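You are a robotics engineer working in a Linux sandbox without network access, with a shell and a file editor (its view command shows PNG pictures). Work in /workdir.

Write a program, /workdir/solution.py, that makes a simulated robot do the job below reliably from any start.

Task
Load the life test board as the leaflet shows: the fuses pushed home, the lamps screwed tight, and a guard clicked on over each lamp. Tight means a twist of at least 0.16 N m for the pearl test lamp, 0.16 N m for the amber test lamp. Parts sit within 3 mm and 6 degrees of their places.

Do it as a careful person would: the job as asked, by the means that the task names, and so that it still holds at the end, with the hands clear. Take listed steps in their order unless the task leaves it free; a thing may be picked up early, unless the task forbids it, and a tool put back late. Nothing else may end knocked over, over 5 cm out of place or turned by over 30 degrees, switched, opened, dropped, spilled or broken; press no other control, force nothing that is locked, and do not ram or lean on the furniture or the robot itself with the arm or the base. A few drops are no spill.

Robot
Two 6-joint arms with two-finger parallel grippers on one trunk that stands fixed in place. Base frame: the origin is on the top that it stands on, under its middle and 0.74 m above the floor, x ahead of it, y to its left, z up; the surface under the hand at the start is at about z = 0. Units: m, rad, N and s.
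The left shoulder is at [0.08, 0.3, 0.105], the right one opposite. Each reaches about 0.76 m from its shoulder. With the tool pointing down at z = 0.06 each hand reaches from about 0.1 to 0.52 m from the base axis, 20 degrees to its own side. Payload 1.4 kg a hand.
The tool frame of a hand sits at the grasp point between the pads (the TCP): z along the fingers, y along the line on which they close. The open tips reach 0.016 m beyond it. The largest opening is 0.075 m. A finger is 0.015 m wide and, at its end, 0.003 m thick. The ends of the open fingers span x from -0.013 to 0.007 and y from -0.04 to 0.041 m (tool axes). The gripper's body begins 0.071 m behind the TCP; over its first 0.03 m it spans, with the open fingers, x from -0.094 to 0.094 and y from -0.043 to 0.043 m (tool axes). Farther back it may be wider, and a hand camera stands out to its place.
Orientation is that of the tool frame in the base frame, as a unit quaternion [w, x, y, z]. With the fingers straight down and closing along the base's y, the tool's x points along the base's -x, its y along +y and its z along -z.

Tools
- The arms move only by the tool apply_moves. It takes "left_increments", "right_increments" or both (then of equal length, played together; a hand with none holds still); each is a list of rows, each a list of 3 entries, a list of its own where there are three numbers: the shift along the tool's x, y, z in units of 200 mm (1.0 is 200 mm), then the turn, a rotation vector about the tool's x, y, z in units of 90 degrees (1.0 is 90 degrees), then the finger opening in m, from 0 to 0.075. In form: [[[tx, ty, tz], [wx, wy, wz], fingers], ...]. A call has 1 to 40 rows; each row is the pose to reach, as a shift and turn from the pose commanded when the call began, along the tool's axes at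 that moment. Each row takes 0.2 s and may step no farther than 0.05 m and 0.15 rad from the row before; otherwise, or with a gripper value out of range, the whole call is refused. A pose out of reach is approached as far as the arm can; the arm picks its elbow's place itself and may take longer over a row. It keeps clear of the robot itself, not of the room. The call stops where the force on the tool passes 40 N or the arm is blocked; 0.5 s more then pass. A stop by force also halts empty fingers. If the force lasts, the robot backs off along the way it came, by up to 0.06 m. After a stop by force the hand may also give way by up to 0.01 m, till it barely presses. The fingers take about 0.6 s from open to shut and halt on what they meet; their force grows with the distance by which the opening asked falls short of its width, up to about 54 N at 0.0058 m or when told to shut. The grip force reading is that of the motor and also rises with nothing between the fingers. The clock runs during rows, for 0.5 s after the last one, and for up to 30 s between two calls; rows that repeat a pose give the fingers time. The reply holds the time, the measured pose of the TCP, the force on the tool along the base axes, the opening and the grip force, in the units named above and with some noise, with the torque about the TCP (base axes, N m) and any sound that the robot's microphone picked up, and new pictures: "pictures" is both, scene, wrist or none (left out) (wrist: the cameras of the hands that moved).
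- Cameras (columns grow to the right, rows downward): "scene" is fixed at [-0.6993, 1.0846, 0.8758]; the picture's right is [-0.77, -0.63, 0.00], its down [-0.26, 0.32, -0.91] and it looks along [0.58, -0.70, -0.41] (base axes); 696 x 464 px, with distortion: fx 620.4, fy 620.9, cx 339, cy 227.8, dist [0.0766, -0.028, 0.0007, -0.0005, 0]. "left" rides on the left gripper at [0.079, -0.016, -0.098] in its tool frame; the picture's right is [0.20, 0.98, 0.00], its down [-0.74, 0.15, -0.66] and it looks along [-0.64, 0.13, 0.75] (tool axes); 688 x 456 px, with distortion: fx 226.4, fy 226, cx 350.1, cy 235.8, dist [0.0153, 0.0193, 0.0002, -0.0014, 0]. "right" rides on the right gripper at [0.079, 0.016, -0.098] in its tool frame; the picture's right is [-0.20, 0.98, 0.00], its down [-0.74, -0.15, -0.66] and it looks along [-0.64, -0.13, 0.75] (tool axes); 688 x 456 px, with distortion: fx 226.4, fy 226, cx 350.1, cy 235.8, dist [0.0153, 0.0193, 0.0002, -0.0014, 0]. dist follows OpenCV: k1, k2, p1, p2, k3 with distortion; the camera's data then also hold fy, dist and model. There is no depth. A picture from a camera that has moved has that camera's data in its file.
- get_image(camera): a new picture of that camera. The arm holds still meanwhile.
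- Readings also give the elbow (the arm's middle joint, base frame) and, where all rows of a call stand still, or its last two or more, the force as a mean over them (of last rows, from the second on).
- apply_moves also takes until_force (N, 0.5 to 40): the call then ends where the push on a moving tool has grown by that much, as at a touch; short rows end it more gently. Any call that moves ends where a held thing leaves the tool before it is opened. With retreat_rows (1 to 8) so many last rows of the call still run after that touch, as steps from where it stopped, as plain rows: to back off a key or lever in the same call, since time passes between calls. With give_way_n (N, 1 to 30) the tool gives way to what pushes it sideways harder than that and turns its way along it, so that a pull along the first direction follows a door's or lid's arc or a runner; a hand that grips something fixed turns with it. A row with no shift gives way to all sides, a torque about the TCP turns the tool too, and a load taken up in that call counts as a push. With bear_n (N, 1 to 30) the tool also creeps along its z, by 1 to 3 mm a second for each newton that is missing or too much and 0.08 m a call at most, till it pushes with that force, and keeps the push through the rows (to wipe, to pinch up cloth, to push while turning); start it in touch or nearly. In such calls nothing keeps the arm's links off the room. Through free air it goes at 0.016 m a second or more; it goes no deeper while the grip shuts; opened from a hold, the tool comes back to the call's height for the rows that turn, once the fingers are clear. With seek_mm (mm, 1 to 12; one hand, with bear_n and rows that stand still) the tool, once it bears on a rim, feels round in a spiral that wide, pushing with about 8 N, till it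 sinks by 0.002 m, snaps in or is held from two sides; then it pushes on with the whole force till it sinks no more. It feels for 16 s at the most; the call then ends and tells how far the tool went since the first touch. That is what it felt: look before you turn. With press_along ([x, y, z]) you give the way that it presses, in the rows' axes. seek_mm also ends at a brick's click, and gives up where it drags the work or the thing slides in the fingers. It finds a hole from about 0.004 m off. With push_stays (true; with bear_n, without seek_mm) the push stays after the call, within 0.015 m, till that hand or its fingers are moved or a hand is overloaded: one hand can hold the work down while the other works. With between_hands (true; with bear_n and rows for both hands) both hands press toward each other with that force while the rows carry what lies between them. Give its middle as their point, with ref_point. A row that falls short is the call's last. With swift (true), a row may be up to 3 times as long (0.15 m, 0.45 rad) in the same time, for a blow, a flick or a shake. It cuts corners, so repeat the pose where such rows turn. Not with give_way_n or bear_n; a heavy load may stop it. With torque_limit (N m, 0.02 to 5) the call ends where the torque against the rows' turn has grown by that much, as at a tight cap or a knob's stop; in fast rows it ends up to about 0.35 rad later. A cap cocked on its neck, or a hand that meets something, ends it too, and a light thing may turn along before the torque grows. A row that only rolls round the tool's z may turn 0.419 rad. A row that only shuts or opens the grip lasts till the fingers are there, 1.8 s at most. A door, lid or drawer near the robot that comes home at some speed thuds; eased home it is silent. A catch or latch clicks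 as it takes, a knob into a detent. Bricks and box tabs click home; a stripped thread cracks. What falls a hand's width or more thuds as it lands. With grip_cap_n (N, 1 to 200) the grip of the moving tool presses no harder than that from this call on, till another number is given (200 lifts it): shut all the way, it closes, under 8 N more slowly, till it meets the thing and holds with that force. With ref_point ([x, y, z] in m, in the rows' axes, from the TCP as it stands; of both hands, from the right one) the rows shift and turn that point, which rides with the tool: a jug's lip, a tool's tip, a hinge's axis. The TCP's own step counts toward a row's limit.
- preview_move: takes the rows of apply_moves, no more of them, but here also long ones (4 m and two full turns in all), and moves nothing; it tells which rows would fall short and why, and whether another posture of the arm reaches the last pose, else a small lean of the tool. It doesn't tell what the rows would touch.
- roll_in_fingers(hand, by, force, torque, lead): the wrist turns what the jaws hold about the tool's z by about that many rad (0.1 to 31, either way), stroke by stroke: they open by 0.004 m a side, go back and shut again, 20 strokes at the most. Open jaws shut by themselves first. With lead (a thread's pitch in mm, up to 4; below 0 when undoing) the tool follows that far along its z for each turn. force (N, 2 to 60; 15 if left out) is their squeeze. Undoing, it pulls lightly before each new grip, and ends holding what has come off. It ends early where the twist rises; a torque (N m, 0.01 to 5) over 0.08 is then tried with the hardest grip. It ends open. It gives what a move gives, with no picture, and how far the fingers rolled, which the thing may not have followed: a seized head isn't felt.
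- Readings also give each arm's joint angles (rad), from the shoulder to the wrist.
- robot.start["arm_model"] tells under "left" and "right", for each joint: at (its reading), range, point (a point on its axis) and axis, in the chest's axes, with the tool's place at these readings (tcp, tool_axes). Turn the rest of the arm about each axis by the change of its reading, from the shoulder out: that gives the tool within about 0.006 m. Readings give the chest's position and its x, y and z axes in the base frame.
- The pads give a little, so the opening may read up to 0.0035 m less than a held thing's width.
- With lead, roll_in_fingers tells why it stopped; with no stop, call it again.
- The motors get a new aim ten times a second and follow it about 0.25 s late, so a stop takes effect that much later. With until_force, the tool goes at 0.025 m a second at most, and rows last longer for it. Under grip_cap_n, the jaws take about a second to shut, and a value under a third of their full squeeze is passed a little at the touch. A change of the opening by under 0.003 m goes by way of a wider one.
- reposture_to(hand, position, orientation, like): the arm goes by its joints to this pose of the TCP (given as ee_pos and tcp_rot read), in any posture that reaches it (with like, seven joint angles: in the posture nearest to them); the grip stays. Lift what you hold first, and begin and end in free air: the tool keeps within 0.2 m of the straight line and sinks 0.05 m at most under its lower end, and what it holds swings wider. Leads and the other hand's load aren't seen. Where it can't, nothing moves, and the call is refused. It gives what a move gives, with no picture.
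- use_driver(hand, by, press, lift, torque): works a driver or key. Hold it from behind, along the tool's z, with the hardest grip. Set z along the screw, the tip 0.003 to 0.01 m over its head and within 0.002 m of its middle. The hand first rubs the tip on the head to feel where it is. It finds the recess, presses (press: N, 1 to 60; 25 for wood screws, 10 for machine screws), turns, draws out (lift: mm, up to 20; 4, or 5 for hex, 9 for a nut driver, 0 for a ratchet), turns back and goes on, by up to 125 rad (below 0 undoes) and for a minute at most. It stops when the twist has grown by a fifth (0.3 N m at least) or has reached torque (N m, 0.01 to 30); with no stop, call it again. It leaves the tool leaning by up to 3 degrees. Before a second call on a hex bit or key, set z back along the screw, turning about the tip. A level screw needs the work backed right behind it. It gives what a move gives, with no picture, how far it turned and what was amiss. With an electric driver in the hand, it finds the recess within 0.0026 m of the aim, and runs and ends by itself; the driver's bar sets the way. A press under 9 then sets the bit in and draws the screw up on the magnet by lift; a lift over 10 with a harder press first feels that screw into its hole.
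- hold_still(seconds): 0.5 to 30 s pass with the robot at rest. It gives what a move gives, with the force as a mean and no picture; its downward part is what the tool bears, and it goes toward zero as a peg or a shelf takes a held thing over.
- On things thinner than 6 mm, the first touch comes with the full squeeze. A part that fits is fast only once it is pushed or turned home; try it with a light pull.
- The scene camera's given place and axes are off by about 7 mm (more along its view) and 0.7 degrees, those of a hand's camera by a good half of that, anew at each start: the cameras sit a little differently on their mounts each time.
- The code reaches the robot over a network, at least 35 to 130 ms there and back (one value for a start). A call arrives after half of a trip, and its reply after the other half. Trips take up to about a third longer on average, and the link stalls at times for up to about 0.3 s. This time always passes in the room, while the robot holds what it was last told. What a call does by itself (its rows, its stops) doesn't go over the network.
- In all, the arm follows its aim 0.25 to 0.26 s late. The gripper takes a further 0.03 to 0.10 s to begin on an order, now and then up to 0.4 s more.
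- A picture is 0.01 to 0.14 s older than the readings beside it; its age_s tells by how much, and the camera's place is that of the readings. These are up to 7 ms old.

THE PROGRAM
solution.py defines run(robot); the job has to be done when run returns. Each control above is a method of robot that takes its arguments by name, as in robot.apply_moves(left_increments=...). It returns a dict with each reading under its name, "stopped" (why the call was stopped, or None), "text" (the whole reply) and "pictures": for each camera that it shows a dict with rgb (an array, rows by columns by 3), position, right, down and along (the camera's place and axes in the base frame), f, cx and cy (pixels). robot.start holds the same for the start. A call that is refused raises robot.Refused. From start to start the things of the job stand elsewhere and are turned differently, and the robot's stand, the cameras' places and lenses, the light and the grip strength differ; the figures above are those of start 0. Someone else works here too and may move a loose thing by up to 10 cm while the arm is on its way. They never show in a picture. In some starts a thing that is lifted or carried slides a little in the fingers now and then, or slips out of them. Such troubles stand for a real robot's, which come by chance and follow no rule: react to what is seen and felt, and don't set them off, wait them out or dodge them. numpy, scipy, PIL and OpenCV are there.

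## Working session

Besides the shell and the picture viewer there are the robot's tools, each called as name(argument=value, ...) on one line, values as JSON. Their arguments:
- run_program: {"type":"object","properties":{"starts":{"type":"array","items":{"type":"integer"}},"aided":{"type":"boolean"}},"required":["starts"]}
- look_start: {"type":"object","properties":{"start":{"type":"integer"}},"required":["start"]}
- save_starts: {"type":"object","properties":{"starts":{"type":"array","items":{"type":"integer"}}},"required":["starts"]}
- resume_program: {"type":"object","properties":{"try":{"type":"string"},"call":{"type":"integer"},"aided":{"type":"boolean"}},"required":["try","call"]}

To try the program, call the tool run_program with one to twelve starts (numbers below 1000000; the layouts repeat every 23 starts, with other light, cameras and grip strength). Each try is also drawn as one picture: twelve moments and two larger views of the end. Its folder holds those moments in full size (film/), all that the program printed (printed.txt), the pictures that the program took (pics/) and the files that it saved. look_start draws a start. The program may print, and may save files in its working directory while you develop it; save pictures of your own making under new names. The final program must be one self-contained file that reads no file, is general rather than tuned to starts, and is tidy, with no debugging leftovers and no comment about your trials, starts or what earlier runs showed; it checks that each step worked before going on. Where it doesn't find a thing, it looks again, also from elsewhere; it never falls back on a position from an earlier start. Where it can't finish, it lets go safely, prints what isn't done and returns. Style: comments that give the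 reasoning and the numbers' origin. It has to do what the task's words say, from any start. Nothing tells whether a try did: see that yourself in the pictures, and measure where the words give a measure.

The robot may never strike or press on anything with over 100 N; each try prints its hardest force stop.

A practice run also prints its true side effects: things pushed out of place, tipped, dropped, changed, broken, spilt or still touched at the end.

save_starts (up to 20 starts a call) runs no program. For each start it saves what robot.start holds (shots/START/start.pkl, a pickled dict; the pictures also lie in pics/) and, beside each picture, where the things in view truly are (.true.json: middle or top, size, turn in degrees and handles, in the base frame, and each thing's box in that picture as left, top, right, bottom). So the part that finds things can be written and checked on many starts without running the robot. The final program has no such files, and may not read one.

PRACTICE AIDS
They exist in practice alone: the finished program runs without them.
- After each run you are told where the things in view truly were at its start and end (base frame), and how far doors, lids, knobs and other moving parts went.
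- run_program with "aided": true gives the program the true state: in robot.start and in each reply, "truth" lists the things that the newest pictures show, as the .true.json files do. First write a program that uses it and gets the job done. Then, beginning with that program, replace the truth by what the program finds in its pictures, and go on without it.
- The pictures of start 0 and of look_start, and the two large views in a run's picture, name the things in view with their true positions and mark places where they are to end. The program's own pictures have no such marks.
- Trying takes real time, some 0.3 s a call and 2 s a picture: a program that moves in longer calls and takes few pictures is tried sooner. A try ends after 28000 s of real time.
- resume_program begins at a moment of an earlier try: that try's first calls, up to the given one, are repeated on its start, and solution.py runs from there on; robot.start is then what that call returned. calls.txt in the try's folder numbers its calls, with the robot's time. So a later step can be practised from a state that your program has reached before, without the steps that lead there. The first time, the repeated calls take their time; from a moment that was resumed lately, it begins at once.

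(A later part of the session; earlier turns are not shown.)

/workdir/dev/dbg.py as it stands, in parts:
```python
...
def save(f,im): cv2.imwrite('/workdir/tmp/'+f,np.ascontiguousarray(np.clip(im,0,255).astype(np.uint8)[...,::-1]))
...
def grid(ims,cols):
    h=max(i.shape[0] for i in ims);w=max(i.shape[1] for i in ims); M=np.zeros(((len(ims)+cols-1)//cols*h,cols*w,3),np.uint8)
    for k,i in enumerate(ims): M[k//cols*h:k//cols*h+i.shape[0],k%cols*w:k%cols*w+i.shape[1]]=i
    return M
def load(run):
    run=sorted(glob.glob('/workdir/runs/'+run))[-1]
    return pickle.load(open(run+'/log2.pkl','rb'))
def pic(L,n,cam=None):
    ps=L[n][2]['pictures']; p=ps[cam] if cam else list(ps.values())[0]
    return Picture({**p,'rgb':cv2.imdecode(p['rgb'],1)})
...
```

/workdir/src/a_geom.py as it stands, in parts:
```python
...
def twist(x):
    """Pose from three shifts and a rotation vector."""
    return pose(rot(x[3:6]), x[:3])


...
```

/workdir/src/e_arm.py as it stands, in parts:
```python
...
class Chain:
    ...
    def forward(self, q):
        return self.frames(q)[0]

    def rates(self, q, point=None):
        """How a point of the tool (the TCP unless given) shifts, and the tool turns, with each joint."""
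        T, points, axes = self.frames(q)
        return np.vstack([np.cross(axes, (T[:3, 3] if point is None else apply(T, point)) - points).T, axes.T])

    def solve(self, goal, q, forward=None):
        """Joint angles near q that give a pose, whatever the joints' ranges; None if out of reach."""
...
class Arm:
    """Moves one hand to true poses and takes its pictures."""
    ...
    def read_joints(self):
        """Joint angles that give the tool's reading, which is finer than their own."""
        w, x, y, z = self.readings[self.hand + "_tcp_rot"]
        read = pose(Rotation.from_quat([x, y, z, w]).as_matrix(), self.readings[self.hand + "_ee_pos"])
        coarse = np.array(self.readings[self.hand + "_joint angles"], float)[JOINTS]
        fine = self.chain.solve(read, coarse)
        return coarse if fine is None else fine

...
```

run_program(starts=[1], aided=true)

```text
start 1: the program ran to its end; ended at 244 s after 125 calls; force stops 0; side effects: none; picture: runs/009_start1/film.png
truly, at the start (base frame, m): red fuse middle [0.139, -0.059, 0.023], turned -82.0 degrees; blue fuse middle [0.153, -0.154, 0.023], turned -82.0 degrees; red fuse middle [0.146, -0.106, 0.023], turned -82.0 degrees; red fuse middle [0.159, -0.201, 0.023], turned -82.0 degrees; blue fuse middle [0.132, -0.011, 0.023], turned -82.0 degrees; pearl test lamp middle [0.345, -0.453, 0.049], turned -72.0 degrees; amber test lamp middle [0.251, -0.403, 0.049], turned -72.0 degrees; pearl test lamp middle [0.405, -0.394, 0.049], turned -72.0 degrees; pearl test lamp middle [0.273, -0.476, 0.049], turned -72.0 degrees; amber test lamp middle [0.322, -0.381, 0.049], turned -72.0 degrees; wire guard middle [0.159, 0.269, 0.057], turned -108.0 degrees; wire guard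 middle [0.106, 0.109, 0.057], turned -64.0 degrees; wire guard middle [0.369, 0.305, 0.057], turned -70.0 degrees; wire guard middle [0.216, 0.161, 0.057], turned -123.0 degrees; wire guard middle [0.26, 0.269, 0.057], turned -97.0 degrees; lamp holding block middle [0.333, -0.417, 0.012], turned -72.0 degrees
truly, at the end (base frame, m): red fuse middle [0.139, -0.058, 0.023], turned -82.0 degrees; blue fuse middle [0.153, -0.153, 0.023], turned -82.0 degrees; red fuse middle [0.185, -0.052, 0.007], turned 123.0 degrees; red fuse middle [0.264, -0.18, 0.042], turned -90.0 degrees; blue fuse middle [0.132, -0.011, 0.023], turned -82.0 degrees; pearl test lamp middle [0.345, -0.453, 0.049], turned -72.0 degrees; amber test lamp middle [0.324, -0.26, 0.067], turned 111.0 degrees; pearl test lamp middle [0.405, -0.394, 0.049], turned -72.0 degrees; pearl test lamp middle [0.273, -0.476, 0.049], turned -72.0 degrees; amber test lamp middle [0.322, -0.381, 0.049], turned -72.0 degrees; wire guard middle [0.159, 0.269, 0.057], turned -108.0 degrees; wire guard middle [0.106, 0.109, 0.057], turned -64.0 degrees; wire guard middle [0.369, 0.305, 0.057], turned -70.0 degrees; wire guard middle [0.216, 0.161, 0.057], turned -123.0 degrees; wire guard middle [0.26, 0.269, 0.057], turned -97.0 degrees; lamp holding block middle [0.333, -0.417, 0.012], turned -72.0 degrees
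```

```bash
cd /workdir && cut -c1-330 runs/009_start1/trace.txt
```

```text
[1 2s] go [ 360. -280.  180.] err [-1.6  0.4 -0.9] [-0.09  0.29 -0.24] F [ 2.2 -0.1  1.5]
[2 5s] go [ 250. -120.  180.] err [-0.6 -0.7 -0.3] [-0.08  0.17  0.24] F [2.6 0.8 1.2]
[3 5s] look  (512, 0.95) [-0.94 -0.39 -0.45] [-0.07  0.11 -0.34]
[4 9s] go [ 240. -140.  120.] err [ 0.66 -0.88  0.04] [-0.14 -0.35 -0.23] F [ 0.3 -0.7  0.8]
[5 9s] look  (424, 0.93) [-0.09  0.58 -0.55] [ 0.15  0.02 -0.11]
[6 12s] go [ 146. -106.   75.] err [ 0.69 -1.43 -0.56] [-0.01  0.34  0.8 ] F [1.8 0.8 0.7]
[7 12s] look fuse (209, 0.95) [ 0.97 -1.5  -0.95] [-0.37 -0.04 -0.19]
[8 13s] go [ 146. -106.   62.] err [ 0.65 -0.99 -0.06] [-0.33 -0.11 -0.41] F [-0.1 -0.6  1.2]
[9 14s]    settle [ 0.59  1.62 -0.96] [ 0.05 -0.41 -0.28] [ 9.37  8.93 10.58 -3.3   2.94  3.14]
[10 16s]    settle [-0.61 -0.48 -0.89] [ 0.17 -0.51 -0.04] [  7.23 -11.01   8.22  -1.85   1.96 -17.84]
[11 17s]    settle [-0.42  0.01 -0.89] [ 0.3  -0.73  0.08] [  3.72 -14.19   5.84  -7.52  -0.46 -14.32]
[12 19s]    settle [-0.04  0.57  0.29] [ 0.76 -0.95 -0.03] [  4.02 -10.34   3.77  -3.65   1.2  -12.39]
[13 20s]    settle [-0.13  0.62  0.21] [ 0.79 -1.04  0.2 ] [  1.63  -7.67   2.41  -1.72  -0.63 -19.39]
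[14 21s]    settle [-0.24  0.32  0.21] [ 0.79 -1.04  0.55] [  0.95  -5.69   1.54  -1.41  -0.44 -22.51]
[15 23s]    settle [ 0.65 -0.4  -0.17] [ 0.47 -1.29  0.67] [  0.53  -6.88   2.27  -2.24   5.36 -16.17]
[16 23s] look fuse (190, 0.92) [ 0.19 -0.13 -0.04] [-0.02  0.02  0.07]
[17 25s] go [ 146. -106.   39.] err [-0.3  -0.27  0.75] [-0.1  -0.37 -0.7 ] F [-0.8  0.5  1.4]
[17 25s]    settle [-0.3  -0.27  0.75] [-0.1  -0.37 -0.7 ] [-12.33  16.52  13.37 -11.41 -16.26  -0.14]
[18 25s] look fuse (115, 0.97) [-0.57  0.67 -0.07] [0.1  0.12 0.28]
[19 26s] gripped [ 144.8 -105.2   39.5] [ 0.2 -0.   7.5] F [-0.2  0.6  2.2] [-0.06, -0.02, 0.01] grip 0.029 58.9 ([0.146, -0.105, 0.023], -82.0, 0)
[20 26s] look fuse (117, 0.95) [ 0.26 -0.3   0.29] [-0.09 -0.01 -0.04]
[21 29s] go [ 146. -106.   85.] err [ 0.55 -0.48 -1.12] [ 0.09 -0.15 -0.01] F [-0.7  0.5 -2.3]
[22 29s] look held fuse (265, 0.93) [0.1  0.84 0.05] [ 0.14 -0.02  0.04]
[22 29s] lifted [ 146.7 -105.6   83.9] [ 0.2 -0.2  8. ] F [-0.7  0.5 -2.3] [0.01, 0.0, -0.06] grip 0.029 59.3 ([0.147, -0.105, 0.067], -82.0, 0)
[23 31s] go [ 264. -100.   85.] err [0.58 0.33 0.79] [-0.11 -0.63 -0.03] F [-1.6 -0.9 -0.5]
[24 31s] look held fuse (450, 0.93) [-0.06 -0.68 -0.3 ] [ 0.14 -0.03  0.03]
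[25 32s] go [ 264. -100.   74.] err [-1.13 -0.08  1.24] [-0.08 -0.01  0.16] F [0.4 0.5 0.7]
[26 33s]    settle [-0.53  0.05 -1.74] [-0.21  0.22  0.2 ] [ -8.05  13.04   8.98 -11.97  -9.25  -9.51]
[27 35s]    settle [ 0.13  0.09 -1.24] [-0.1  0.1  0.1] [ -4.69 -17.53   8.19  -8.91  -7.1   -7.86]
[28 35s] look held fuse (433, 0.92) [-0.1  -0.33 -0.49] [-0.04 -0.02 -0.02]
[28 35s] over [ 264.  -100.2   72.3] [-0.1  0.1  0.1] F [ 1.2  2.2 -0.1] [-0.05, 0.03, 0.0] grip 0.029 58.9 ([0.265, -0.1, 0.056], -90.0, 1)
[29 36s] push 0.070 [ 264.1 -100.1   72.1] [-0.2 -0.   0. ] F [ 0.4  0.2 -0.9] [-0.03, -0.01, 0.0] grip 0.029 59.0 ([0.265, -0.1, 0.056], -90.0, 1)
[30 37s] push 0.066 [265.2 -98.9  70.4] [ 0.1 -0.3  0.1] F [-0.2  0.7  1.3] [-0.05, 0.01, 0.0] grip 0.029 58.9 ([0.267, -0.099, 0.054], -90.0, 0)
[31 38s] push 0.062 [265.8 -98.4  69.7] [ 0.2 -0.5  0. ] F [1.4 0.7 4.8] [-0.09, -0.01, 0.01] grip 0.029 59.2 ([0.267, -0.098, 0.054], -90.0, 0)
[32 38s] push 0.058 [265.7 -98.3  69.3] [ 0.3 -0.7  0.1] F [1.9 0.5 8.1] [-0.06, -0.03, 0.0] grip 0.029 59.0 ([0.267, -0.098, 0.054], -90.0, 0)
[33 39s] push 0.054 [265.5 -98.2  69. ] [ 0.5 -0.9  0.1] F [ 1.6  1.  10.6] [-0.11, -0.01, 0.0] grip 0.029 58.4 ([0.267, -0.098, 0.054], -90.0, 1)
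[34 40s] push 0.050 [265.4 -98.2  68.8] [ 0.6 -1.   0.1] F [ 1.1  0.6 14.2] [-0.11, -0.05, -0.03] grip 0.029 59.0 ([0.267, -0.098, 0.054], -90.0, 1)
[35 41s] push 0.045 [265.4 -98.3  68.5] [ 0.9 -1.2  0. ] F [ 0.6 -0.5 15.5] [-0.16, -0.04, -0.01] grip 0.029 59.1 ([0.267, -0.098, 0.054], -90.0, 1)
[36 42s] push 0.040 [265.1 -98.6  68.4] [ 1.1 -1.5  0. ] F [ 1.4 -1.4 17.4] [-0.21, -0.04, -0.02] grip 0.029 58.9 ([0.267, -0.098, 0.054], -90.0, 2)
[37 42s] push 0.035 [264.8 -98.5  68.1] [ 1.3 -1.7  0. ] F [ 0.4 -1.6 21.1] [-0.22, -0.05, -0.01] grip 0.029 58.7 ([0.267, -0.098, 0.054], -90.0, 2)
[38 43s] push 0.030 [265.  -98.6  67.8] [ 1.4 -1.9  0. ] F [ 1.2 -1.  24.9] [-0.31, -0.08, -0.01] grip 0.029 58.8 ([0.267, -0.098, 0.054], -90.0, 2)
[39 43s] look pushed (433, 0.92) [ 0.05 -0.54  1.86] [ 0.22 -0.11 -0.01]
[40 44s] relaxed [264.8 -99.1  71.1] [ 1.8 -2.1  0. ] F [-0.9 -0.7  4.6] [-0.05, -0.07, -0.01] grip 0.029 58.8 ([0.267, -0.098, 0.054], -90.0, 2)
[41 48s] bear [264.4 -98.8  69.9] [ 2.5 -2.6 -0.1] F [ 0.5 -1.1 20.7] [-0.27, -0.02, -0.02] grip 0.029 58.5 ([0.266, -0.098, 0.054], -90.0, 3)
[42 50s] open [264.2 -98.9  71.6] [ 2.6 -2.8  0.1] F [ 0.2 -0.7 -0.3] [-0.01, -0.01, 0.04] grip 0.042 0.1 ([0.185, -0.052, 0.007], 123.0, 90)
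[43 52s] go [ 264. -100.  100.] err [  3.37   0.8  -30.9 ] [-1.06  0.24  0.15] F [-1.  -1.4 -1.4]
[44 52s] look done (436, 0.95) [ 0.75 -0.73 -0.99] [-0.06  0.01 -0.11]
[44 52s] done [268.1 -99.9  68.1] [-1.1  0.2  0. ] F [-1.  -1.4 -1.4] [0.02, -0.01, -0.01] grip 0.042 0.2 ([0.185, -0.052, 0.007], 123.0, 90)
[45 56s] go [ 159. -201.   75.] err [ 1.28  0.84 -9.91] [-0.4  -0.05 -0.46] F [ 0.6  0.4 -0.2]
[46 56s] look fuse (246, 0.92) [-0.5   1.2   0.34] [ 0.15 -0.14  0.15]
[47 58s] go [ 159. -201.   62.] err [ 3.43  4.75 -4.65] [ 0.82 -0.85  0.26] F [-0.6  0.8  0.3]
[48 59s]    settle [ 3.58  5.25 -1.89] [ 1.93 -1.51 -0.05] [ -9.86 -25.62   0.28  53.48 -11.23  13.12]
[49 60s]    settle [ 3.38  4.83 -1.81] [ 1.93 -1.51 -0.17] [ -6.77 -29.88  -0.59  51.6   -9.     8.79]
[50 62s]    settle [ 3.4   4.89 -1.62] [ 2.02 -1.58 -0.19] [ -6.   -21.96  -0.67  50.03  -7.49   6.45]
[51 63s]    settle [ 3.39  4.78 -1.73] [ 2.01 -1.58 -0.18] [ -4.48 -17.28  -1.11  50.33  -5.98   5.48]
[52 64s]    settle [ 3.39  4.77 -1.79] [ 1.92 -1.5  -0.18] [ -3.32 -15.98   0.24  48.71  -4.5    4.65]
[53 66s]    settle [ 3.19  4.59 -1.9 ] [ 1.85 -1.56 -0.38] [ -5.27 -12.48  -0.65  49.79  -5.76   7.99]
[54 67s]    settle [ 2.64  4.48 -2.06] [ 1.92 -1.5  -0.34] [ -5.95 -16.83  -2.26  49.68  -2.67   5.93]
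[55 67s] look fuse (250, 0.91) [-0.3   0.24 -0.18] [ 0.01 -0.03  0.03]
[56 69s] go [ 159. -201.   39.] err [ 2.58  2.96 -6.  ] [ 0.16 -0.42  0.21] F [-1.   1.1  4.6]
[57 71s]    settle [ 3.69  4.31 -1.35] [ 2.01 -1.58 -0.11] [ -5.05 -11.25   4.94  33.94 -11.31  18.93]
[58 72s]    settle [ 1.59  2.   -1.09] [ 1.57 -1.18 -0.36] [ -5.07  -6.65   2.83  35.58 -13.78   9.75]
[59 74s]    settle [ 1.14  1.32 -1.12] [ 1.32 -1.1  -0.4 ] [ -6.    -6.65   2.44  32.91 -12.52   5.87]
[60 75s]    settle [ 1.18  1.17 -1.22] [ 1.32 -1.09 -0.51] [ -3.13  -5.31   1.54  33.02 -10.01   3.54]
[61 76s]    settle [ 1.12  1.14 -1.22] [ 1.32 -1.09 -0.52] [ -3.    -3.99   1.08  32.13 -12.04   2.34]
[62 78s]    settle [ 1.18  1.05 -1.32] [ 1.32 -1.09 -0.51] [-1.58 -3.2   0.45 32.4  -9.61  2.7 ]
[63 79s]    settle [1.47 1.85 0.26] [ 1.82 -1.39 -0.39] [ -3.12  -6.93   2.    31.63 -11.92   3.12]
[64 79s] look fuse (202, 0.86) [-0.09 -0.41 -0.21] [ 0.01 -0.04 -0.02]
[65 81s] gripped [ 160.2 -199.6   39. ] [ 0.3 -2.6 97.6] F [-0.3  1.1  1.2] [-0.01, 0.02, 0.02] grip 0.0131 59.3 ([0.16, -0.201, 0.023], -82.0, 1)
[66 81s] look fuse (226, 0.89) [-0.06 -0.09 -0.19] [-0.05 -0.02 -0.01]
[67 83s] go [ 159. -201.   85.] err [ 1.79  1.95 -2.96] [ 0.55 -0.35  0.09] F [-1.2 -1.5 -1.6]
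[68 83s] look held fuse (316, 0.92) [-0.13  0.26  0.47] [ 0.03 -0.06  0.02]
[68 83s] lifted [ 160.7 -198.8   82.5] [ 0.1 -0.8 98.1] F [-1.2 -1.5 -1.6] [0.0, -0.02, -0.01] grip 0.0131 59.1 ([0.161, -0.201, 0.067], -82.0, 1)
[69 85s] go [ 264. -180.   85.] err [ 1.34  0.83 -0.76] [ 0.1  -0.44  0.24] F [-2.  -0.9 -1.1]
[70 85s] look held fuse (190, 0.95) [-0.19  1.23  0.25] [ 0.08 -0.04  0.04]
[71 86s] go [ 264. -180.   74.] err [0.2  1.13 0.48] [-0.25  0.25  0.12] F [-0.6  0.  -0.1]
[72 88s]    settle [-0.46  0.24 -0.52] [-0.35  0.48  0.1 ] [-11.68   4.46  22.31 -13.31  -8.53  -8.67]
[73 88s] look held fuse (177, 0.93) [ 0.32 -0.29  0.2 ] [ 0.02 -0.06 -0.04]
[73 88s] over [ 263.9 -180.1   73.7] [ 0.1  0.6 90.1] F [-0.2  0.2  0.6] [-0.03, -0.01, -0.02] grip 0.0131 59.0 ([0.263, -0.182, 0.058], -90.0, 2)
[74 89s] push 0.070 [ 264.4 -179.2   73.8] [-0.   0.3 90. ] F [-0.2  1.   0.6] [-0.01, 0.0, 0.01] grip 0.0131 59.3 ([0.264, -0.182, 0.057], -90.0, 2)
[75 90s] push 0.066 [ 265.6 -178.1   71.5] [-0.  -0.2 90.1] F [0.  0.2 0.7] [-0.04, 0.05, 0.01] grip 0.0131 59.2 ([0.265, -0.181, 0.055], -90.0, 1)
[76 91s] push 0.062 [ 266.  -177.9   69.5] [-0.  -0.4 90.2] F [-0.1  0.2  2.8] [0.0, 0.03, -0.02] grip 0.0131 58.9 ([0.266, -0.18, 0.053], -90.0, 1)
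[77 91s] push 0.058 [ 264.9 -177.9   66.7] [ 0.1 -0.3 90.1] F [-0.1  0.7  3.8] [0.02, 0.03, 0.03] grip 0.0131 59.4 ([0.264, -0.18, 0.051], -90.0, 1)
[78 92s] push 0.054 [ 264.7 -178.1   64.4] [ 0.1 -0.4 90. ] F [0.3 0.6 4.8] [-0.06, 0.03, 0.01] grip 0.0131 58.9 ([0.264, -0.18, 0.048], -90.0, 1)
[79 93s] push 0.050 [ 264.7 -178.1   62.8] [ 0.1 -0.7 90. ] F [-1.1  0.6  8.2] [0.02, 0.08, 0.01] grip 0.013 58.5 ([0.264, -0.18, 0.047], -90.0, 1)
[80 94s] push 0.045 [ 264.6 -178.2   60. ] [ 0.1 -0.6 90. ] F [-0.7  0.4  8.5] [0.0, 0.04, -0.01] grip 0.013 58.8 ([0.264, -0.18, 0.044], -90.0, 1)
[81 95s]    <apply_moves> {'heard': 'snap'}
[81 95s] push 0.040 [ 264.7 -178.3   57.7] [ 0.1 -0.8 90. ] F [-1.9  0.9 12.4] [0.08, 0.07, 0.01] grip 0.013 58.9 ([0.264, -0.18, 0.042], -90.0, 1)
[82 96s] push 0.035 [ 264.7 -178.2   57.5] [ 0.1 -0.7 90. ] F [-0.5  1.4 17.6] [0.17, 0.07, 0.01] grip 0.013 59.0 ([0.264, -0.18, 0.042], -90.0, 1)
[83 96s] push 0.030 [ 264.6 -178.3   57.4] [ 0.1 -1.2 90. ] F [-1.9  1.5 21.2] [0.17, 0.15, 0.02] grip 0.013 58.8 ([0.264, -0.18, 0.042], -90.0, 0)
[84 96s] look pushed (154, 0.87) [-0.39  0.02  0.57] [ 0.   -0.01 -0.01]
[85 98s] relaxed [ 264.1 -178.3   58.9] [ 0.1 -1.2 90. ] F [-1.2 -0.7  2.5] [0.12, 0.04, 0.0] grip 0.013 58.9 ([0.264, -0.18, 0.042], -90.0, 0)
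[86 101s] bear [ 264.1 -178.4   58. ] [ 0.  -1.6 90. ] F [-1.9  1.  20. ] [0.16, 0.16, 0.0] grip 0.013 58.6 ([0.264, -0.18, 0.042], -90.0, 1)
[87 103s] open [ 264.1 -178.5   59. ] [ 0.  -1.6 90. ] F [ 0.1 -0.4  0.8] [-0.04, -0.02, 0.03] grip 0.03 0.1 ([0.264, -0.18, 0.042], -90.0, 0)
[88 106s] go [ 264. -180.  100.] err [  1.93   0.74 -24.8 ] [-0.13 -0.    0.25] F [-0.5 -0.3 -1.3]
[89 106s] look done (228, 0.92) [-0.27  0.57 -0.61] [0.02 0.01 0.07]
[89 106s] done [ 265.7 -178.7   74.6] [-0.1  0.1 90.3] F [-0.5 -0.3 -1.3] [0.05, 0.01, -0.03] grip 0.03 0.0 ([0.264, -0.18, 0.042], -90.0, 0)
[90 110s] go [ 250. -250.  140.] err [  0.25   0.17 -12.11] [-0.77  0.74  0.5 ] F [-0.6  1.5 -1.3]
[91 112s] go [ 251. -403.  140.] err [ 0.59 -0.04 -3.2 ] [-0.33  0.39 -0.37] F [-1.6  1.6 -1.3]
[92 112s] look lamp (193, 0.91) [ 1.41 -1.33  0.55] [ 0.19 -0.25  0.03]
[93 113s] go [ 251. -403.  110.] err [ 0.05  0.01 -1.32] [-0.08  0.16  0.41] F [ 2.1 -1.5  0.5]
[94 115s]    settle [ 0.96 -0.22 -0.77] [-0.33 -0.45  0.49] [  4.1  -15.95   7.18   0.37 -11.87  -6.85]
[95 116s]    settle [ 0.1   0.17 -0.48] [-0.35 -0.56  0.41] [  4.37 -17.31  12.14   0.28  -8.72  -6.37]
[96 116s] look lamp (167, 0.94) [-0.02 -0.25 -0.42] [ 0.09  0.07 -0.08]
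[97 118s] go [ 251.  -403.    68.5] err [ 1.11 -0.37 -0.69] [-0.11 -0.06 -0.37] F [ 0.5 -0.1  0.8]
[98 120s]    settle [-0.07  0.16 -2.17] [-0.11  0.04 -0.49] [ -5.23 -18.39  11.36  -1.82 -12.08   4.05]
[99 121s]    settle [ 0.17  0.11 -0.71] [-0.25 -0.34 -0.58] [ -3.53 -21.33   9.4   -1.78  -9.2    1.98]
[100 121s] look lamp (118, 0.93) [-0.16  0.29  0.14] [ 0.03 -0.02  0.03]
[101 124s] gripped [ 250.8 -402.7   68.8] [-0.3 -0.6 -0.4] F [ 2.2 -0.2  1.6] [0.01, 0.0, -0.01] grip 0.0473 16.8 ([0.251, -0.402, 0.049], -72.0, 1)
[102 126s] go [ 251. -403.  110.] err [ 1.13  1.52 -2.71] [-0.25 -0.3   0.22] F [-0.3 -0.2 -1.7]
[103 126s] look held lamp (173, 0.95) [ 0.3  -0.23 -0.15] [ 0.08  0.01 -0.14]
[103 126s] lifted [ 252.4 -401.7  107.1] [-0.2 -0.3  0.1] F [-0.3 -0.2 -1.7] [0.0, -0.05, -0.02] grip 0.0473 16.9 ([0.252, -0.402, 0.087], -72.0, 1)
[104 128s] go [ 240. -300.  135.] err [ 0.04  1.39 -0.06] [-0.06 -0.06  0.19] F [-0.4 -1.2 -1.3]
[105 128s] look held lamp (253, 0.8) [0.56 0.57 0.05] [ 0.07 -0.06 -0.09]
[106 130s] go [ 324. -260.  130.] err [-3.   -0.32 -0.42] [-0.11  0.61 -0.41] F [-2.3 -0.6 -1.6]
[107 130s] look held lamp (255, 0.87) [0.47 0.38 0.04] [ 0.07 -0.1  -0.03]
[108 131s] go [ 324. -260.  118.] err [-0.11 -2.08  1.64] [-0.32  0.41  0.3 ] F [0.  1.2 1. ]
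[109 132s]    settle [ 0.19 -1.42 -0.65] [-0.24  0.64 -0.02] [ -4.57  12.81  11.23  -7.06 -17.56  14.55]
[110 134s]    settle [ 0.07 -1.06 -0.54] [-0.07  0.63  0.01] [ -2.87  10.92   8.65  -5.44 -22.05  12.47]
[111 135s]    settle [ 0.36  0.03 -0.74] [ 0.27  0.64 -0.  ] [ -2.82   7.68   7.41  -3.02 -22.28   9.52]
[112 135s] look held lamp (240, 0.84) [-0.46  0.29  0.11] [ 0.01 -0.    0.1 ]
[112 135s] over [ 323.9 -259.7  117.4] [0.3 0.6 0.1] F [0.8 0.4 0.8] [-0.05, 0.0, 0.04] grip 0.0473 17.0 ([0.323, -0.259, 0.098], -72.0, 1)
[113 136s] push 0.112 [ 323.8 -260.3  112.6] [0.1 0.5 0.1] F [ 0.1 -0.2 -0.1] [0.0, 0.01, 0.01] grip 0.0473 16.9 ([0.323, -0.26, 0.093], -72.0, 1)
[114 137s] push 0.106 [ 324.8 -260.4  107.8] [0.1 0.2 0.1] F [1.4 0.2 0.4] [0.03, 0.03, 0.01] grip 0.0473 17.3 ([0.324, -0.26, 0.088], -72.0, 1)
[115 138s] push 0.100 [ 324.9 -260.4  102.6] [0.1 0.1 0.1] F [0.3 0.1 0.4] [0.0, 0.04, 0.0] grip 0.0473 17.0 ([0.324, -0.26, 0.083], -72.0, 1)
[116 139s] push 0.095 [ 324.9 -260.4   97.6] [ 0.1 -0.   0.1] F [0.  0.5 0.2] [0.01, 0.02, 0.0] grip 0.0473 16.6 ([0.324, -0.26, 0.078], -72.0, 1)
[117 140s] push 0.090 [ 325.  -260.7   95.6] [ 0.1 -0.   0.1] F [2.  0.8 5.3] [0.07, 0.01, 0.0] grip 0.0473 17.2 ([0.324, -0.26, 0.076], -72.0, 0)
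[118 140s] push 0.085 [ 325.  -260.7   95.4] [ 0.1 -0.   0.1] F [1.7 0.8 9. ] [0.09, 0.04, 0.0] grip 0.0473 17.1 ([0.324, -0.26, 0.076], -72.0, 0)
[119 140s] look pushed (212, 0.8) [-0.36  0.34  0.4 ] [ 0.02 -0.01  0.01]
[120 183s]    <roll_in_fingers> {'fingers rolled': 7.994, 'strokes': 5}
[121 183s] look rolled (185, 0.68) [-0.    0.57 -0.3 ] [-0.06 -0.    0.15]
[121 183s] rolled [ 323.2 -260.3   82.3] [-0.8  1.  98.8] F [-0.3 -0.2  0.3] [-0.01, 0.01, 0.03] grip 0.0712 0.1 ([0.324, -0.26, 0.072], -154.0, 0)
[122 229s]    <roll_in_fingers> {'stopped': 'the twist at the wrist rose to the torque asked for', 'fingers rolled': 6.964, 'strokes': 5}
[123 229s] look rolled (159, 0.7) [ 0.74 -1.02  0.39] [-0.01 -0.01 -0.4 ]
[123 229s] rolled [ 324.8 -262.7   67.4] [-0.6  0.8 60.2] F [-0.2 -0.2 -0.6] [0.02, 0.02, -0.03] grip 0.0698 0.1 ([0.324, -0.26, 0.068], 117.0, 0)
[124 244s]    <roll_in_fingers> {'stopped': 'the twist at the wrist rose to the torque asked for', 'fingers rolled': 0.0, 'strokes': 2}
[125 244s] look rolled (192, 0.75) [-0.24  0.31 -0.03] [-0.02  0.02  0.14]
[125 244s] rolled [ 324.2 -262.7   67.1] [-0.8  0.6 55.4] F [0.3 0.9 0.4] [0.03, 0.0, -0.02] grip 0.0677 0.1 ([0.324, -0.26, 0.067], 111.0, 0)
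```

View /workdir/runs/009_start1/film.png

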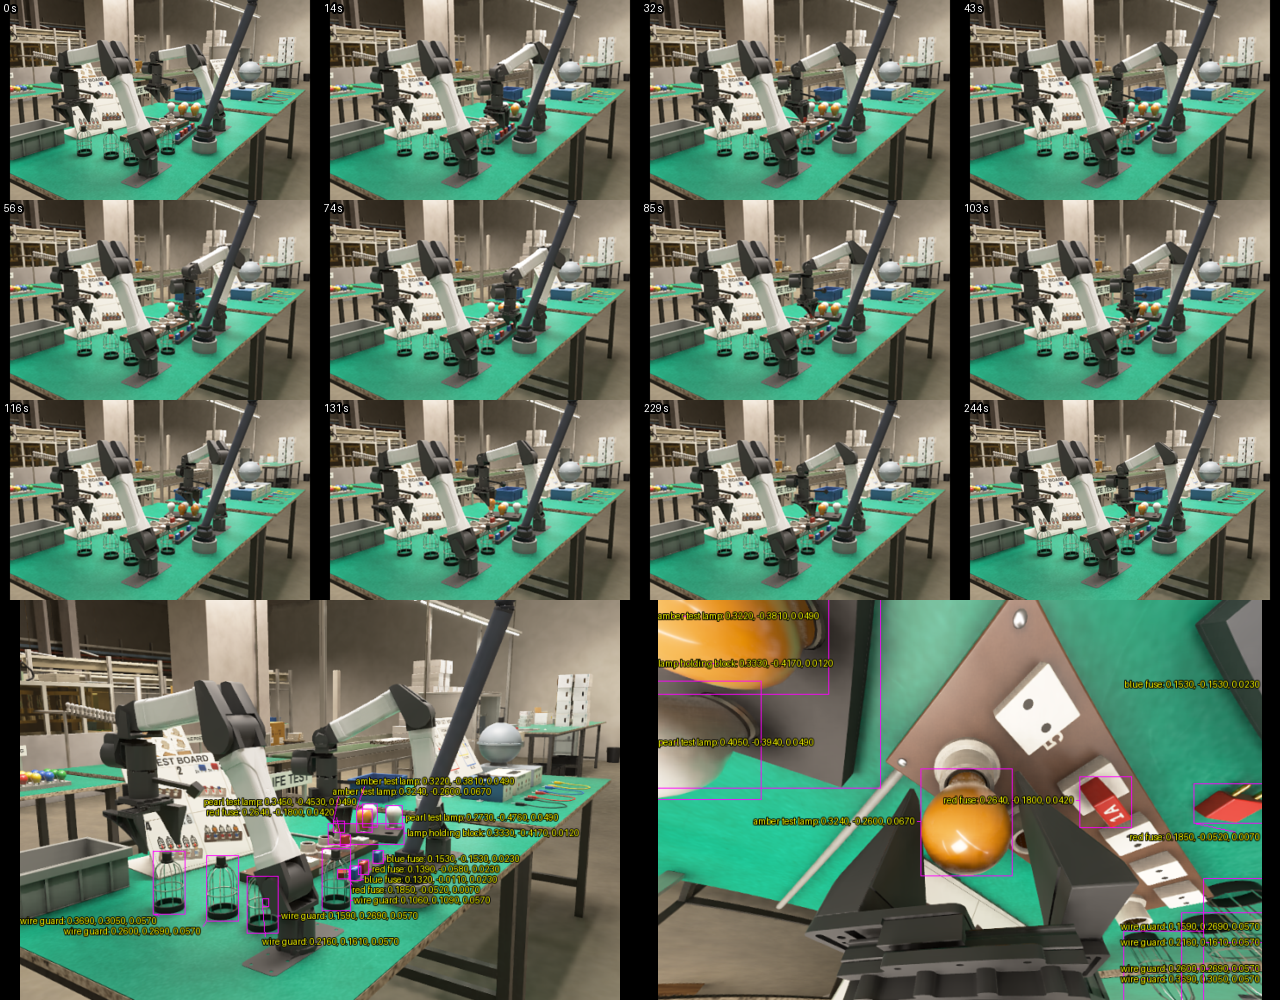

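```bash
cd /workdir && cat > tmp/t.py <<'E'
exec(open('/workdir/dev/dbg.py').read())
L,N=load('009_start1')
for n in (41,42,43,86,120,122):
    print(n,L[n][0],{k:(v if not isinstance(v,list) else (len(v),np.round(v[-1][0],3))) for k,v in L[n][1].items()})
    print('   ',' | '.join(l for l in L[n][2]['text'].split('\n') if not l.startswith(('left','chest'))))
print(list(L[41][2].keys()))
E
python3 tmp/t.py; sed -n 40,46p runs/009_start1/calls.txt | cut -c1-300; ls runs/009_start1
```

```text
41 apply_moves {'right_increments': (15, array([0., 0., 0.])), 'bear_n': 20}
    time_s: 47.9 | right_ee_pos: [0.2655, -0.098, 0.0694] | right_tcp_rot: [0.023, -0.001, 1.0, 0.021] | right_ft_force: [0.5, -1.1, 20.7] | right_mean force: [0.61, -0.79, 16.41] | right_torque: [-0.27, -0.02, -0.02] | right_grip_width: 0.029 | right_gripper_force: 58.5 | right_joint angles: [0.679, 0.15, 0.0, 1.88, 1.049, 1.569, 0.677] | right_elbow: [0.106, -0.2619, 0.3659] | right joints allow a turn about the tool's z of: [1.396, -2.967]
42 apply_moves {'right_increments': (2, array([0., 0., 0.]))}
    time_s: 50.4 | right_ee_pos: [0.2653, -0.0982, 0.0711] | right_tcp_rot: [0.024, -0.002, 0.999, 0.022] | right_ft_force: [0.2, -0.7, -0.3] | right_mean force: [0.02, 0.02, 0.22] | right_torque: [-0.01, -0.01, 0.04] | right_grip_width: 0.042 | right_gripper_force: 0.1 | right_joint angles: [0.679, 0.147, 0.0, 1.876, 1.052, 1.567, 0.675] | right_elbow: [0.1061, -0.2632, 0.366] | right joints allow a turn about the tool's z of: [1.396, -2.967]
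43 apply_moves {'right_increments': (5, array([-0.007,  0.006, -0.147]))}
    time_s: 52.0 | right_ee_pos: [0.2683, -0.0987, 0.0687] | right_tcp_rot: [-0.001, -0.004, 1.0, -0.011] | right_ft_force: [-1.0, -1.4, -1.4] | right_torque: [0.02, -0.01, -0.01] | right_grip_width: 0.042 | right_gripper_force: 0.2 | right_joint angles: [0.682, 0.23, 0.0, 1.792, 1.134, 1.587, 0.675] | right_elbow: [0.1221, -0.2488, 0.3621] | right joints allow a turn about the tool's z of: [1.396, -2.967]
86 apply_moves {'right_increments': (15, array([0., 0., 0.])), 'bear_n': 20}
    time_s: 101.3 | right_ee_pos: [0.2655, -0.1782, 0.0578] | right_tcp_rot: [-0.011, 0.708, -0.706, 0.0] | right_ft_force: [-1.9, 1.0, 20.0] | right_mean force: [-1.52, 0.74, 16.9] | right_torque: [0.16, 0.16, 0.0] | right_grip_width: 0.013 | right_gripper_force: 58.6 | right_joint angles: [0.677, -0.014, 0.0, 2.107, 1.026, 1.569, -0.895] | right_elbow: [0.073, -0.29, 0.3689] | right joints allow a turn about the tool's z of: [3.142, -1.047]
120 roll_in_fingers {'hand': 'right', 'by': 8, 'force': 20, 'torque': 0.2, 'lead': 3.6}
    time_s: 183.1 | right_ee_pos: [0.3241, -0.2602, 0.0822] | right_tcp_rot: [0.013, 0.761, -0.649, 0.008] | right_ft_force: [-0.3, -0.2, 0.3] | right_mean force: [-0.73, -0.89, -0.73] | right_torque: [-0.01, 0.01, 0.03] | right_grip_width: 0.0712 | right_gripper_force: 0.1 | right_joint angles: [0.33, 0.024, 0.0, 1.979, 1.154, 1.599, -1.4] | right_elbow: [0.0849, -0.2909, 0.3689] | fingers rolled: 7.994 | strokes: 5
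122 roll_in_fingers {'hand': 'right', 'by': 8, 'force': 20, 'torque': 0.2, 'lead': 3.6}
    time_s: 229.2 | right_ee_pos: [0.3249, -0.2628, 0.0668] | right_tcp_rot: [-0.011, -0.504, 0.864, -0.009] | right_ft_force: [-0.2, -0.2, -0.6] | right_mean force: [-0.48, -0.01, -0.43] | right_torque: [0.02, 0.02, -0.03] | right_grip_width: 0.0698 | right_gripper_force: 0.1 | right_joint angles: [0.271, 0.134, 0.0, 1.92, 1.105, 1.593, -0.785] | right_elbow: [0.113, -0.2851, 0.3671] | fingers rolled: 6.964 | strokes: 5 | stopped: the twist at the wrist rose to the torque asked for
['stopped', 'text', 'time_s', 'left_ee_pos', 'left_tcp_rot', 'left_ft_force', 'left_mean force', 'left_torque', 'left_grip_width', 'left_gripper_force', 'left_joint angles', 'left_elbow', 'right_ee_pos', 'right_tcp_rot', 'right_ft_force', 'right_mean force', 'right_torque', 'right_grip_width', 'right_gripper_force', 'right_joint angles', 'right_elbow', "right joints allow a turn about the tool's z of", 'chest position', 'chest axes', 'truth', 'pictures']
40 44.3 s apply_moves
41 47.9 s apply_moves
42 50.4 s apply_moves
43 52.0 s apply_moves
44 52.1 s get_image
45 56.2 s apply_moves
46 56.3 s get_image
calls.txt
film
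film.png
log2.pkl
pics
printed.txt
solution.py
trace.txt
```

```bash
cd /workdir && cat > tmp/t.py <<'E'
exec(open('/workdir/dev/dbg.py').read())
np.set_printoptions(precision=2)
L,N=load('009_start1')
rd=dict(L[0][2]); a=Arm(None,'right',rd)
C=a.chain.forward(a.q)
X=[];Y=[]
for n,(name,kw,r) in enumerate(L[:41]):
    if name!='apply_moves': continue
    rd.update(r); q=a.read_joints()
    t,w,_=kw['right_increments'][-1]
    C=C@twist(np.r_[np.array(t)*.2,np.array(w)*np.pi/2])
    aim=a.chain.solve(C,q)
    W=np.r_[r['right_ft_force'],r['right_torque']]
    tau=-a.chain.rates(q).T@W
    print(n,(aim-q)*1e3,tau)
    X.append(aim-q);Y.append(tau)
X=np.array(X);Y=np.array(Y)
for j in range(6):
    p=np.polyfit(X[:,j],Y[:,j],1); print(j,p,np.std(Y[:,j]-np.polyval(p,X[:,j]))/p[0]*1e3)
E
python3 tmp/t.py
```

```text
1 [  6.8  -12.1    8.37 -11.58   9.49   9.  ] [ 0.05  0.21  0.74  0.49 -0.03  0.03]
2 [  7.94 -15.12  13.18 -13.42  -9.02  15.33] [ 0.27  0.11  0.8   0.64 -0.15  0.02]
4 [  7.9   15.63  11.18  -8.67   9.   -19.86] [ 0.19  0.16  0.08 -0.12 -0.09  0.02]
6 [ 13.5  -17.01  12.31  -9.96  -3.44  30.43] [ 0.27  0.18  0.63  0.37 -0.18 -0.01]
8 [ 12.39  11.38  13.41 -13.99   8.15  16.91] [ 0.03  0.19  0.07 -0.19  0.05  0.03]
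9 [10.63  7.19  9.33 -5.59  5.95 10.11] [ 0.15  0.24  0.26 -0.07 -0.06  0.06]
10 [  8.65 -12.74   7.11  -4.26   5.14 -10.75] [ 0.33  0.27  0.62  0.27 -0.12 -0.06]
11 [  5.2  -15.97   4.75  -9.92   2.81  -7.24] [-0.06  0.12  0.4   0.21  0.11 -0.05]
12 [  5.53 -12.16   2.66  -6.     4.49  -5.25] [ 0.09  0.23  0.85  0.51  0.06 -0.13]
13 [  3.16  -9.48   1.3   -4.08   2.7  -12.26] [-0.09  0.31  0.7   0.27  0.17 -0.09]
14 [  2.47  -7.48   0.41  -3.77   2.9  -15.37] [ 0.22  0.21  0.55  0.28 -0.09 -0.04]
15 [ 2.03 -8.64  1.08 -4.46  8.65 -9.02] [ 0.06  0.    0.23  0.17  0.03 -0.05]
17 [-11.34  18.55  11.08 -15.91 -13.4    6.58] [-0.21  0.25  0.27 -0.06  0.19 -0.02]
19 [ -7.06  18.47   9.62 -13.52  -7.79   6.85] [-0.1   0.41  0.55 -0.    0.11 -0.02]
21 [ -3.23 -11.01 -20.38  12.1    8.46  -4.45] [-0.12 -0.43 -0.49  0.08  0.07 -0.09]
23 [-10.4   17.6  -18.15  13.66   4.3  -12.41] [-0.13 -0.16 -0.61 -0.42  0.06  0.04]
25 [ -3.29  19.1   10.78 -13.78 -10.9  -10.35] [ 0.05  0.16  0.28  0.08  0.03 -0.09]
26 [ -8.88  14.92   5.02 -11.15  -7.41  -5.65] [ 0.02  0.06 -0.16 -0.25  0.02 -0.02]
27 [ -5.39 -15.71   4.33  -8.13  -5.03  -3.96] [-0.21 -0.01  0.6   0.5   0.14 -0.1 ]
29 [ -0.38   0.81   5.77 -10.02  -1.26   3.97] [ 0.04 -0.24 -0.08  0.13 -0.07 -0.01]
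30 [ -0.58   2.82  13.47 -12.9    0.9    5.78] [-0.18  0.32  0.32 -0.01  0.11 -0.03]
31 [ -0.87   6.89  22.37 -21.52  -0.07   3.46] [ 0.13  1.29  1.43  0.17 -0.   -0.02]
32 [ -2.61  14.49  29.   -31.4   -1.05   3.7 ] [ 0.28  2.22  2.26  0.17  0.02 -0.02]
33 [ -2.9   23.66  34.15 -40.11  -0.47   3.39] [ 0.12  2.85  2.79  0.08  0.15 -0.05]
34 [ -3.15  30.21  42.21 -51.91  -0.19   3.12] [ 0.13  3.82  3.43 -0.14  0.23 -0.06]
35 [ -1.64  41.16  48.99 -64.03   0.42   2.61] [ 0.23  4.09  3.37 -0.46  0.14  0.01]
36 [ -1.13  53.58  54.91 -76.76   1.02   3.1 ] [ 0.59  4.56  3.8  -0.5  -0.04  0.03]
37 [ -2.04  65.31  60.91 -88.89   1.58   2.15] [ 0.42  5.52  4.37 -0.79  0.13  0.05]
38 [  -1.85   75.19   68.82 -102.32    0.62    2.36] [ 0.46  6.54  5.5  -0.65  0.13  0.02]
40 [ 0.76  6.26 -2.54 -2.42  5.27  5.26] [-0.03  1.21  0.71 -0.36  0.05  0.02]
0 [10.12  0.09] 18.469930296543918
1 [67.62  0.47] 13.458705650569934
2 [68.41  0.08] 7.058164417684339
3 [7.76 0.18] 35.28855675441038
4 [-2.51  0.04] -40.75027800848279
5 [ 1.73 -0.02] 24.823746551398887
```

```bash
cd /workdir && cat > tmp/t.py <<'E'
exec(open('/workdir/dev/dbg.py').read())
L,N=load('009_start1')
save('a.png',grid([pic(L,n).rgb for n in (7,22,28,46,68,73,92,107,119)],3))
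E
python3 tmp/t.py; python3 - <<'E'
import pickle,numpy as np
s=pickle.load(open('/workdir/shots/1/start.pkl','rb'))
for h in ('left','right'):
    for k,v in s['arm_model'][h].items(): print(h,k,v)
E
```

```text
left at [0.01047, 0.43755, 0.0, 1.27688, 1.43431, 1.55736, 0.01449]
left range [[-2.58309, 3.01942], [-1.53589, 2.05949], [0.0, 0.0], [0.03491, 3.05433], [-1.53589, 1.53589], [0.03491, 3.10669], [-2.05949, 2.05949]]
left point [[0.06, 0.3, -0.0409], [0.08, 0.2998, 0.0], [0.08, 0.2998, 0.0], [0.1919, 0.2986, 0.2392], [0.4429, 0.2959, 0.2635], [0.4819, 0.2956, 0.1892], [0.4421, 0.2955, 0.1542]]
left axis [[0.0, 0.0, -1.0], [0.0105, 0.9999, 0.0], [0.0, 0.0, 0.0], [0.0105, 0.9999, 0.0], [0.0105, 0.9999, 0.0], [0.9999, -0.0105, -0.0071], [0.0073, 0.0134, 0.9999]]
left slides [False, False, False, False, False, False, False]
left tcp [0.3972, 0.2936, 0.0235]
left tool_axes [[-1.0, -0.0039, 0.0073], [-0.004, 0.9999, -0.0134], [-0.0073, -0.0134, -0.9999]]
right at [0.01169, 0.43703, 0.0, 1.27444, 1.43274, 1.56085, 0.01518]
right range [[-2.58309, 3.01942], [-1.53589, 2.05949], [0.0, 0.0], [0.03491, 3.05433], [-1.53589, 1.53589], [0.03491, 3.10669], [-2.05949, 2.05949]]
right point [[0.06, -0.3, -0.0409], [0.08, -0.2997, 0.0], [0.08, -0.2997, 0.0], [0.1917, -0.2984, 0.2392], [0.4427, -0.2955, 0.2642], [0.482, -0.2951, 0.1901], [0.4424, -0.2952, 0.1549]]
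right axis [[0.0, 0.0, 1.0], [-0.0117, 0.9999, 0.0], [0.0, 0.0, 0.0], [-0.0117, 0.9999, 0.0], [-0.0117, 0.9999, 0.0], [-0.9999, -0.0117, 0.0027], [-0.0029, 0.01, -0.9999]]
right slides [False, False, False, False, False, False, False]
right tcp [0.398, -0.2937, 0.0241]
right tool_axes [[-1.0, 0.0035, 0.0029], [0.0035, 0.9999, 0.01], [-0.0029, 0.01, -0.9999]]
```

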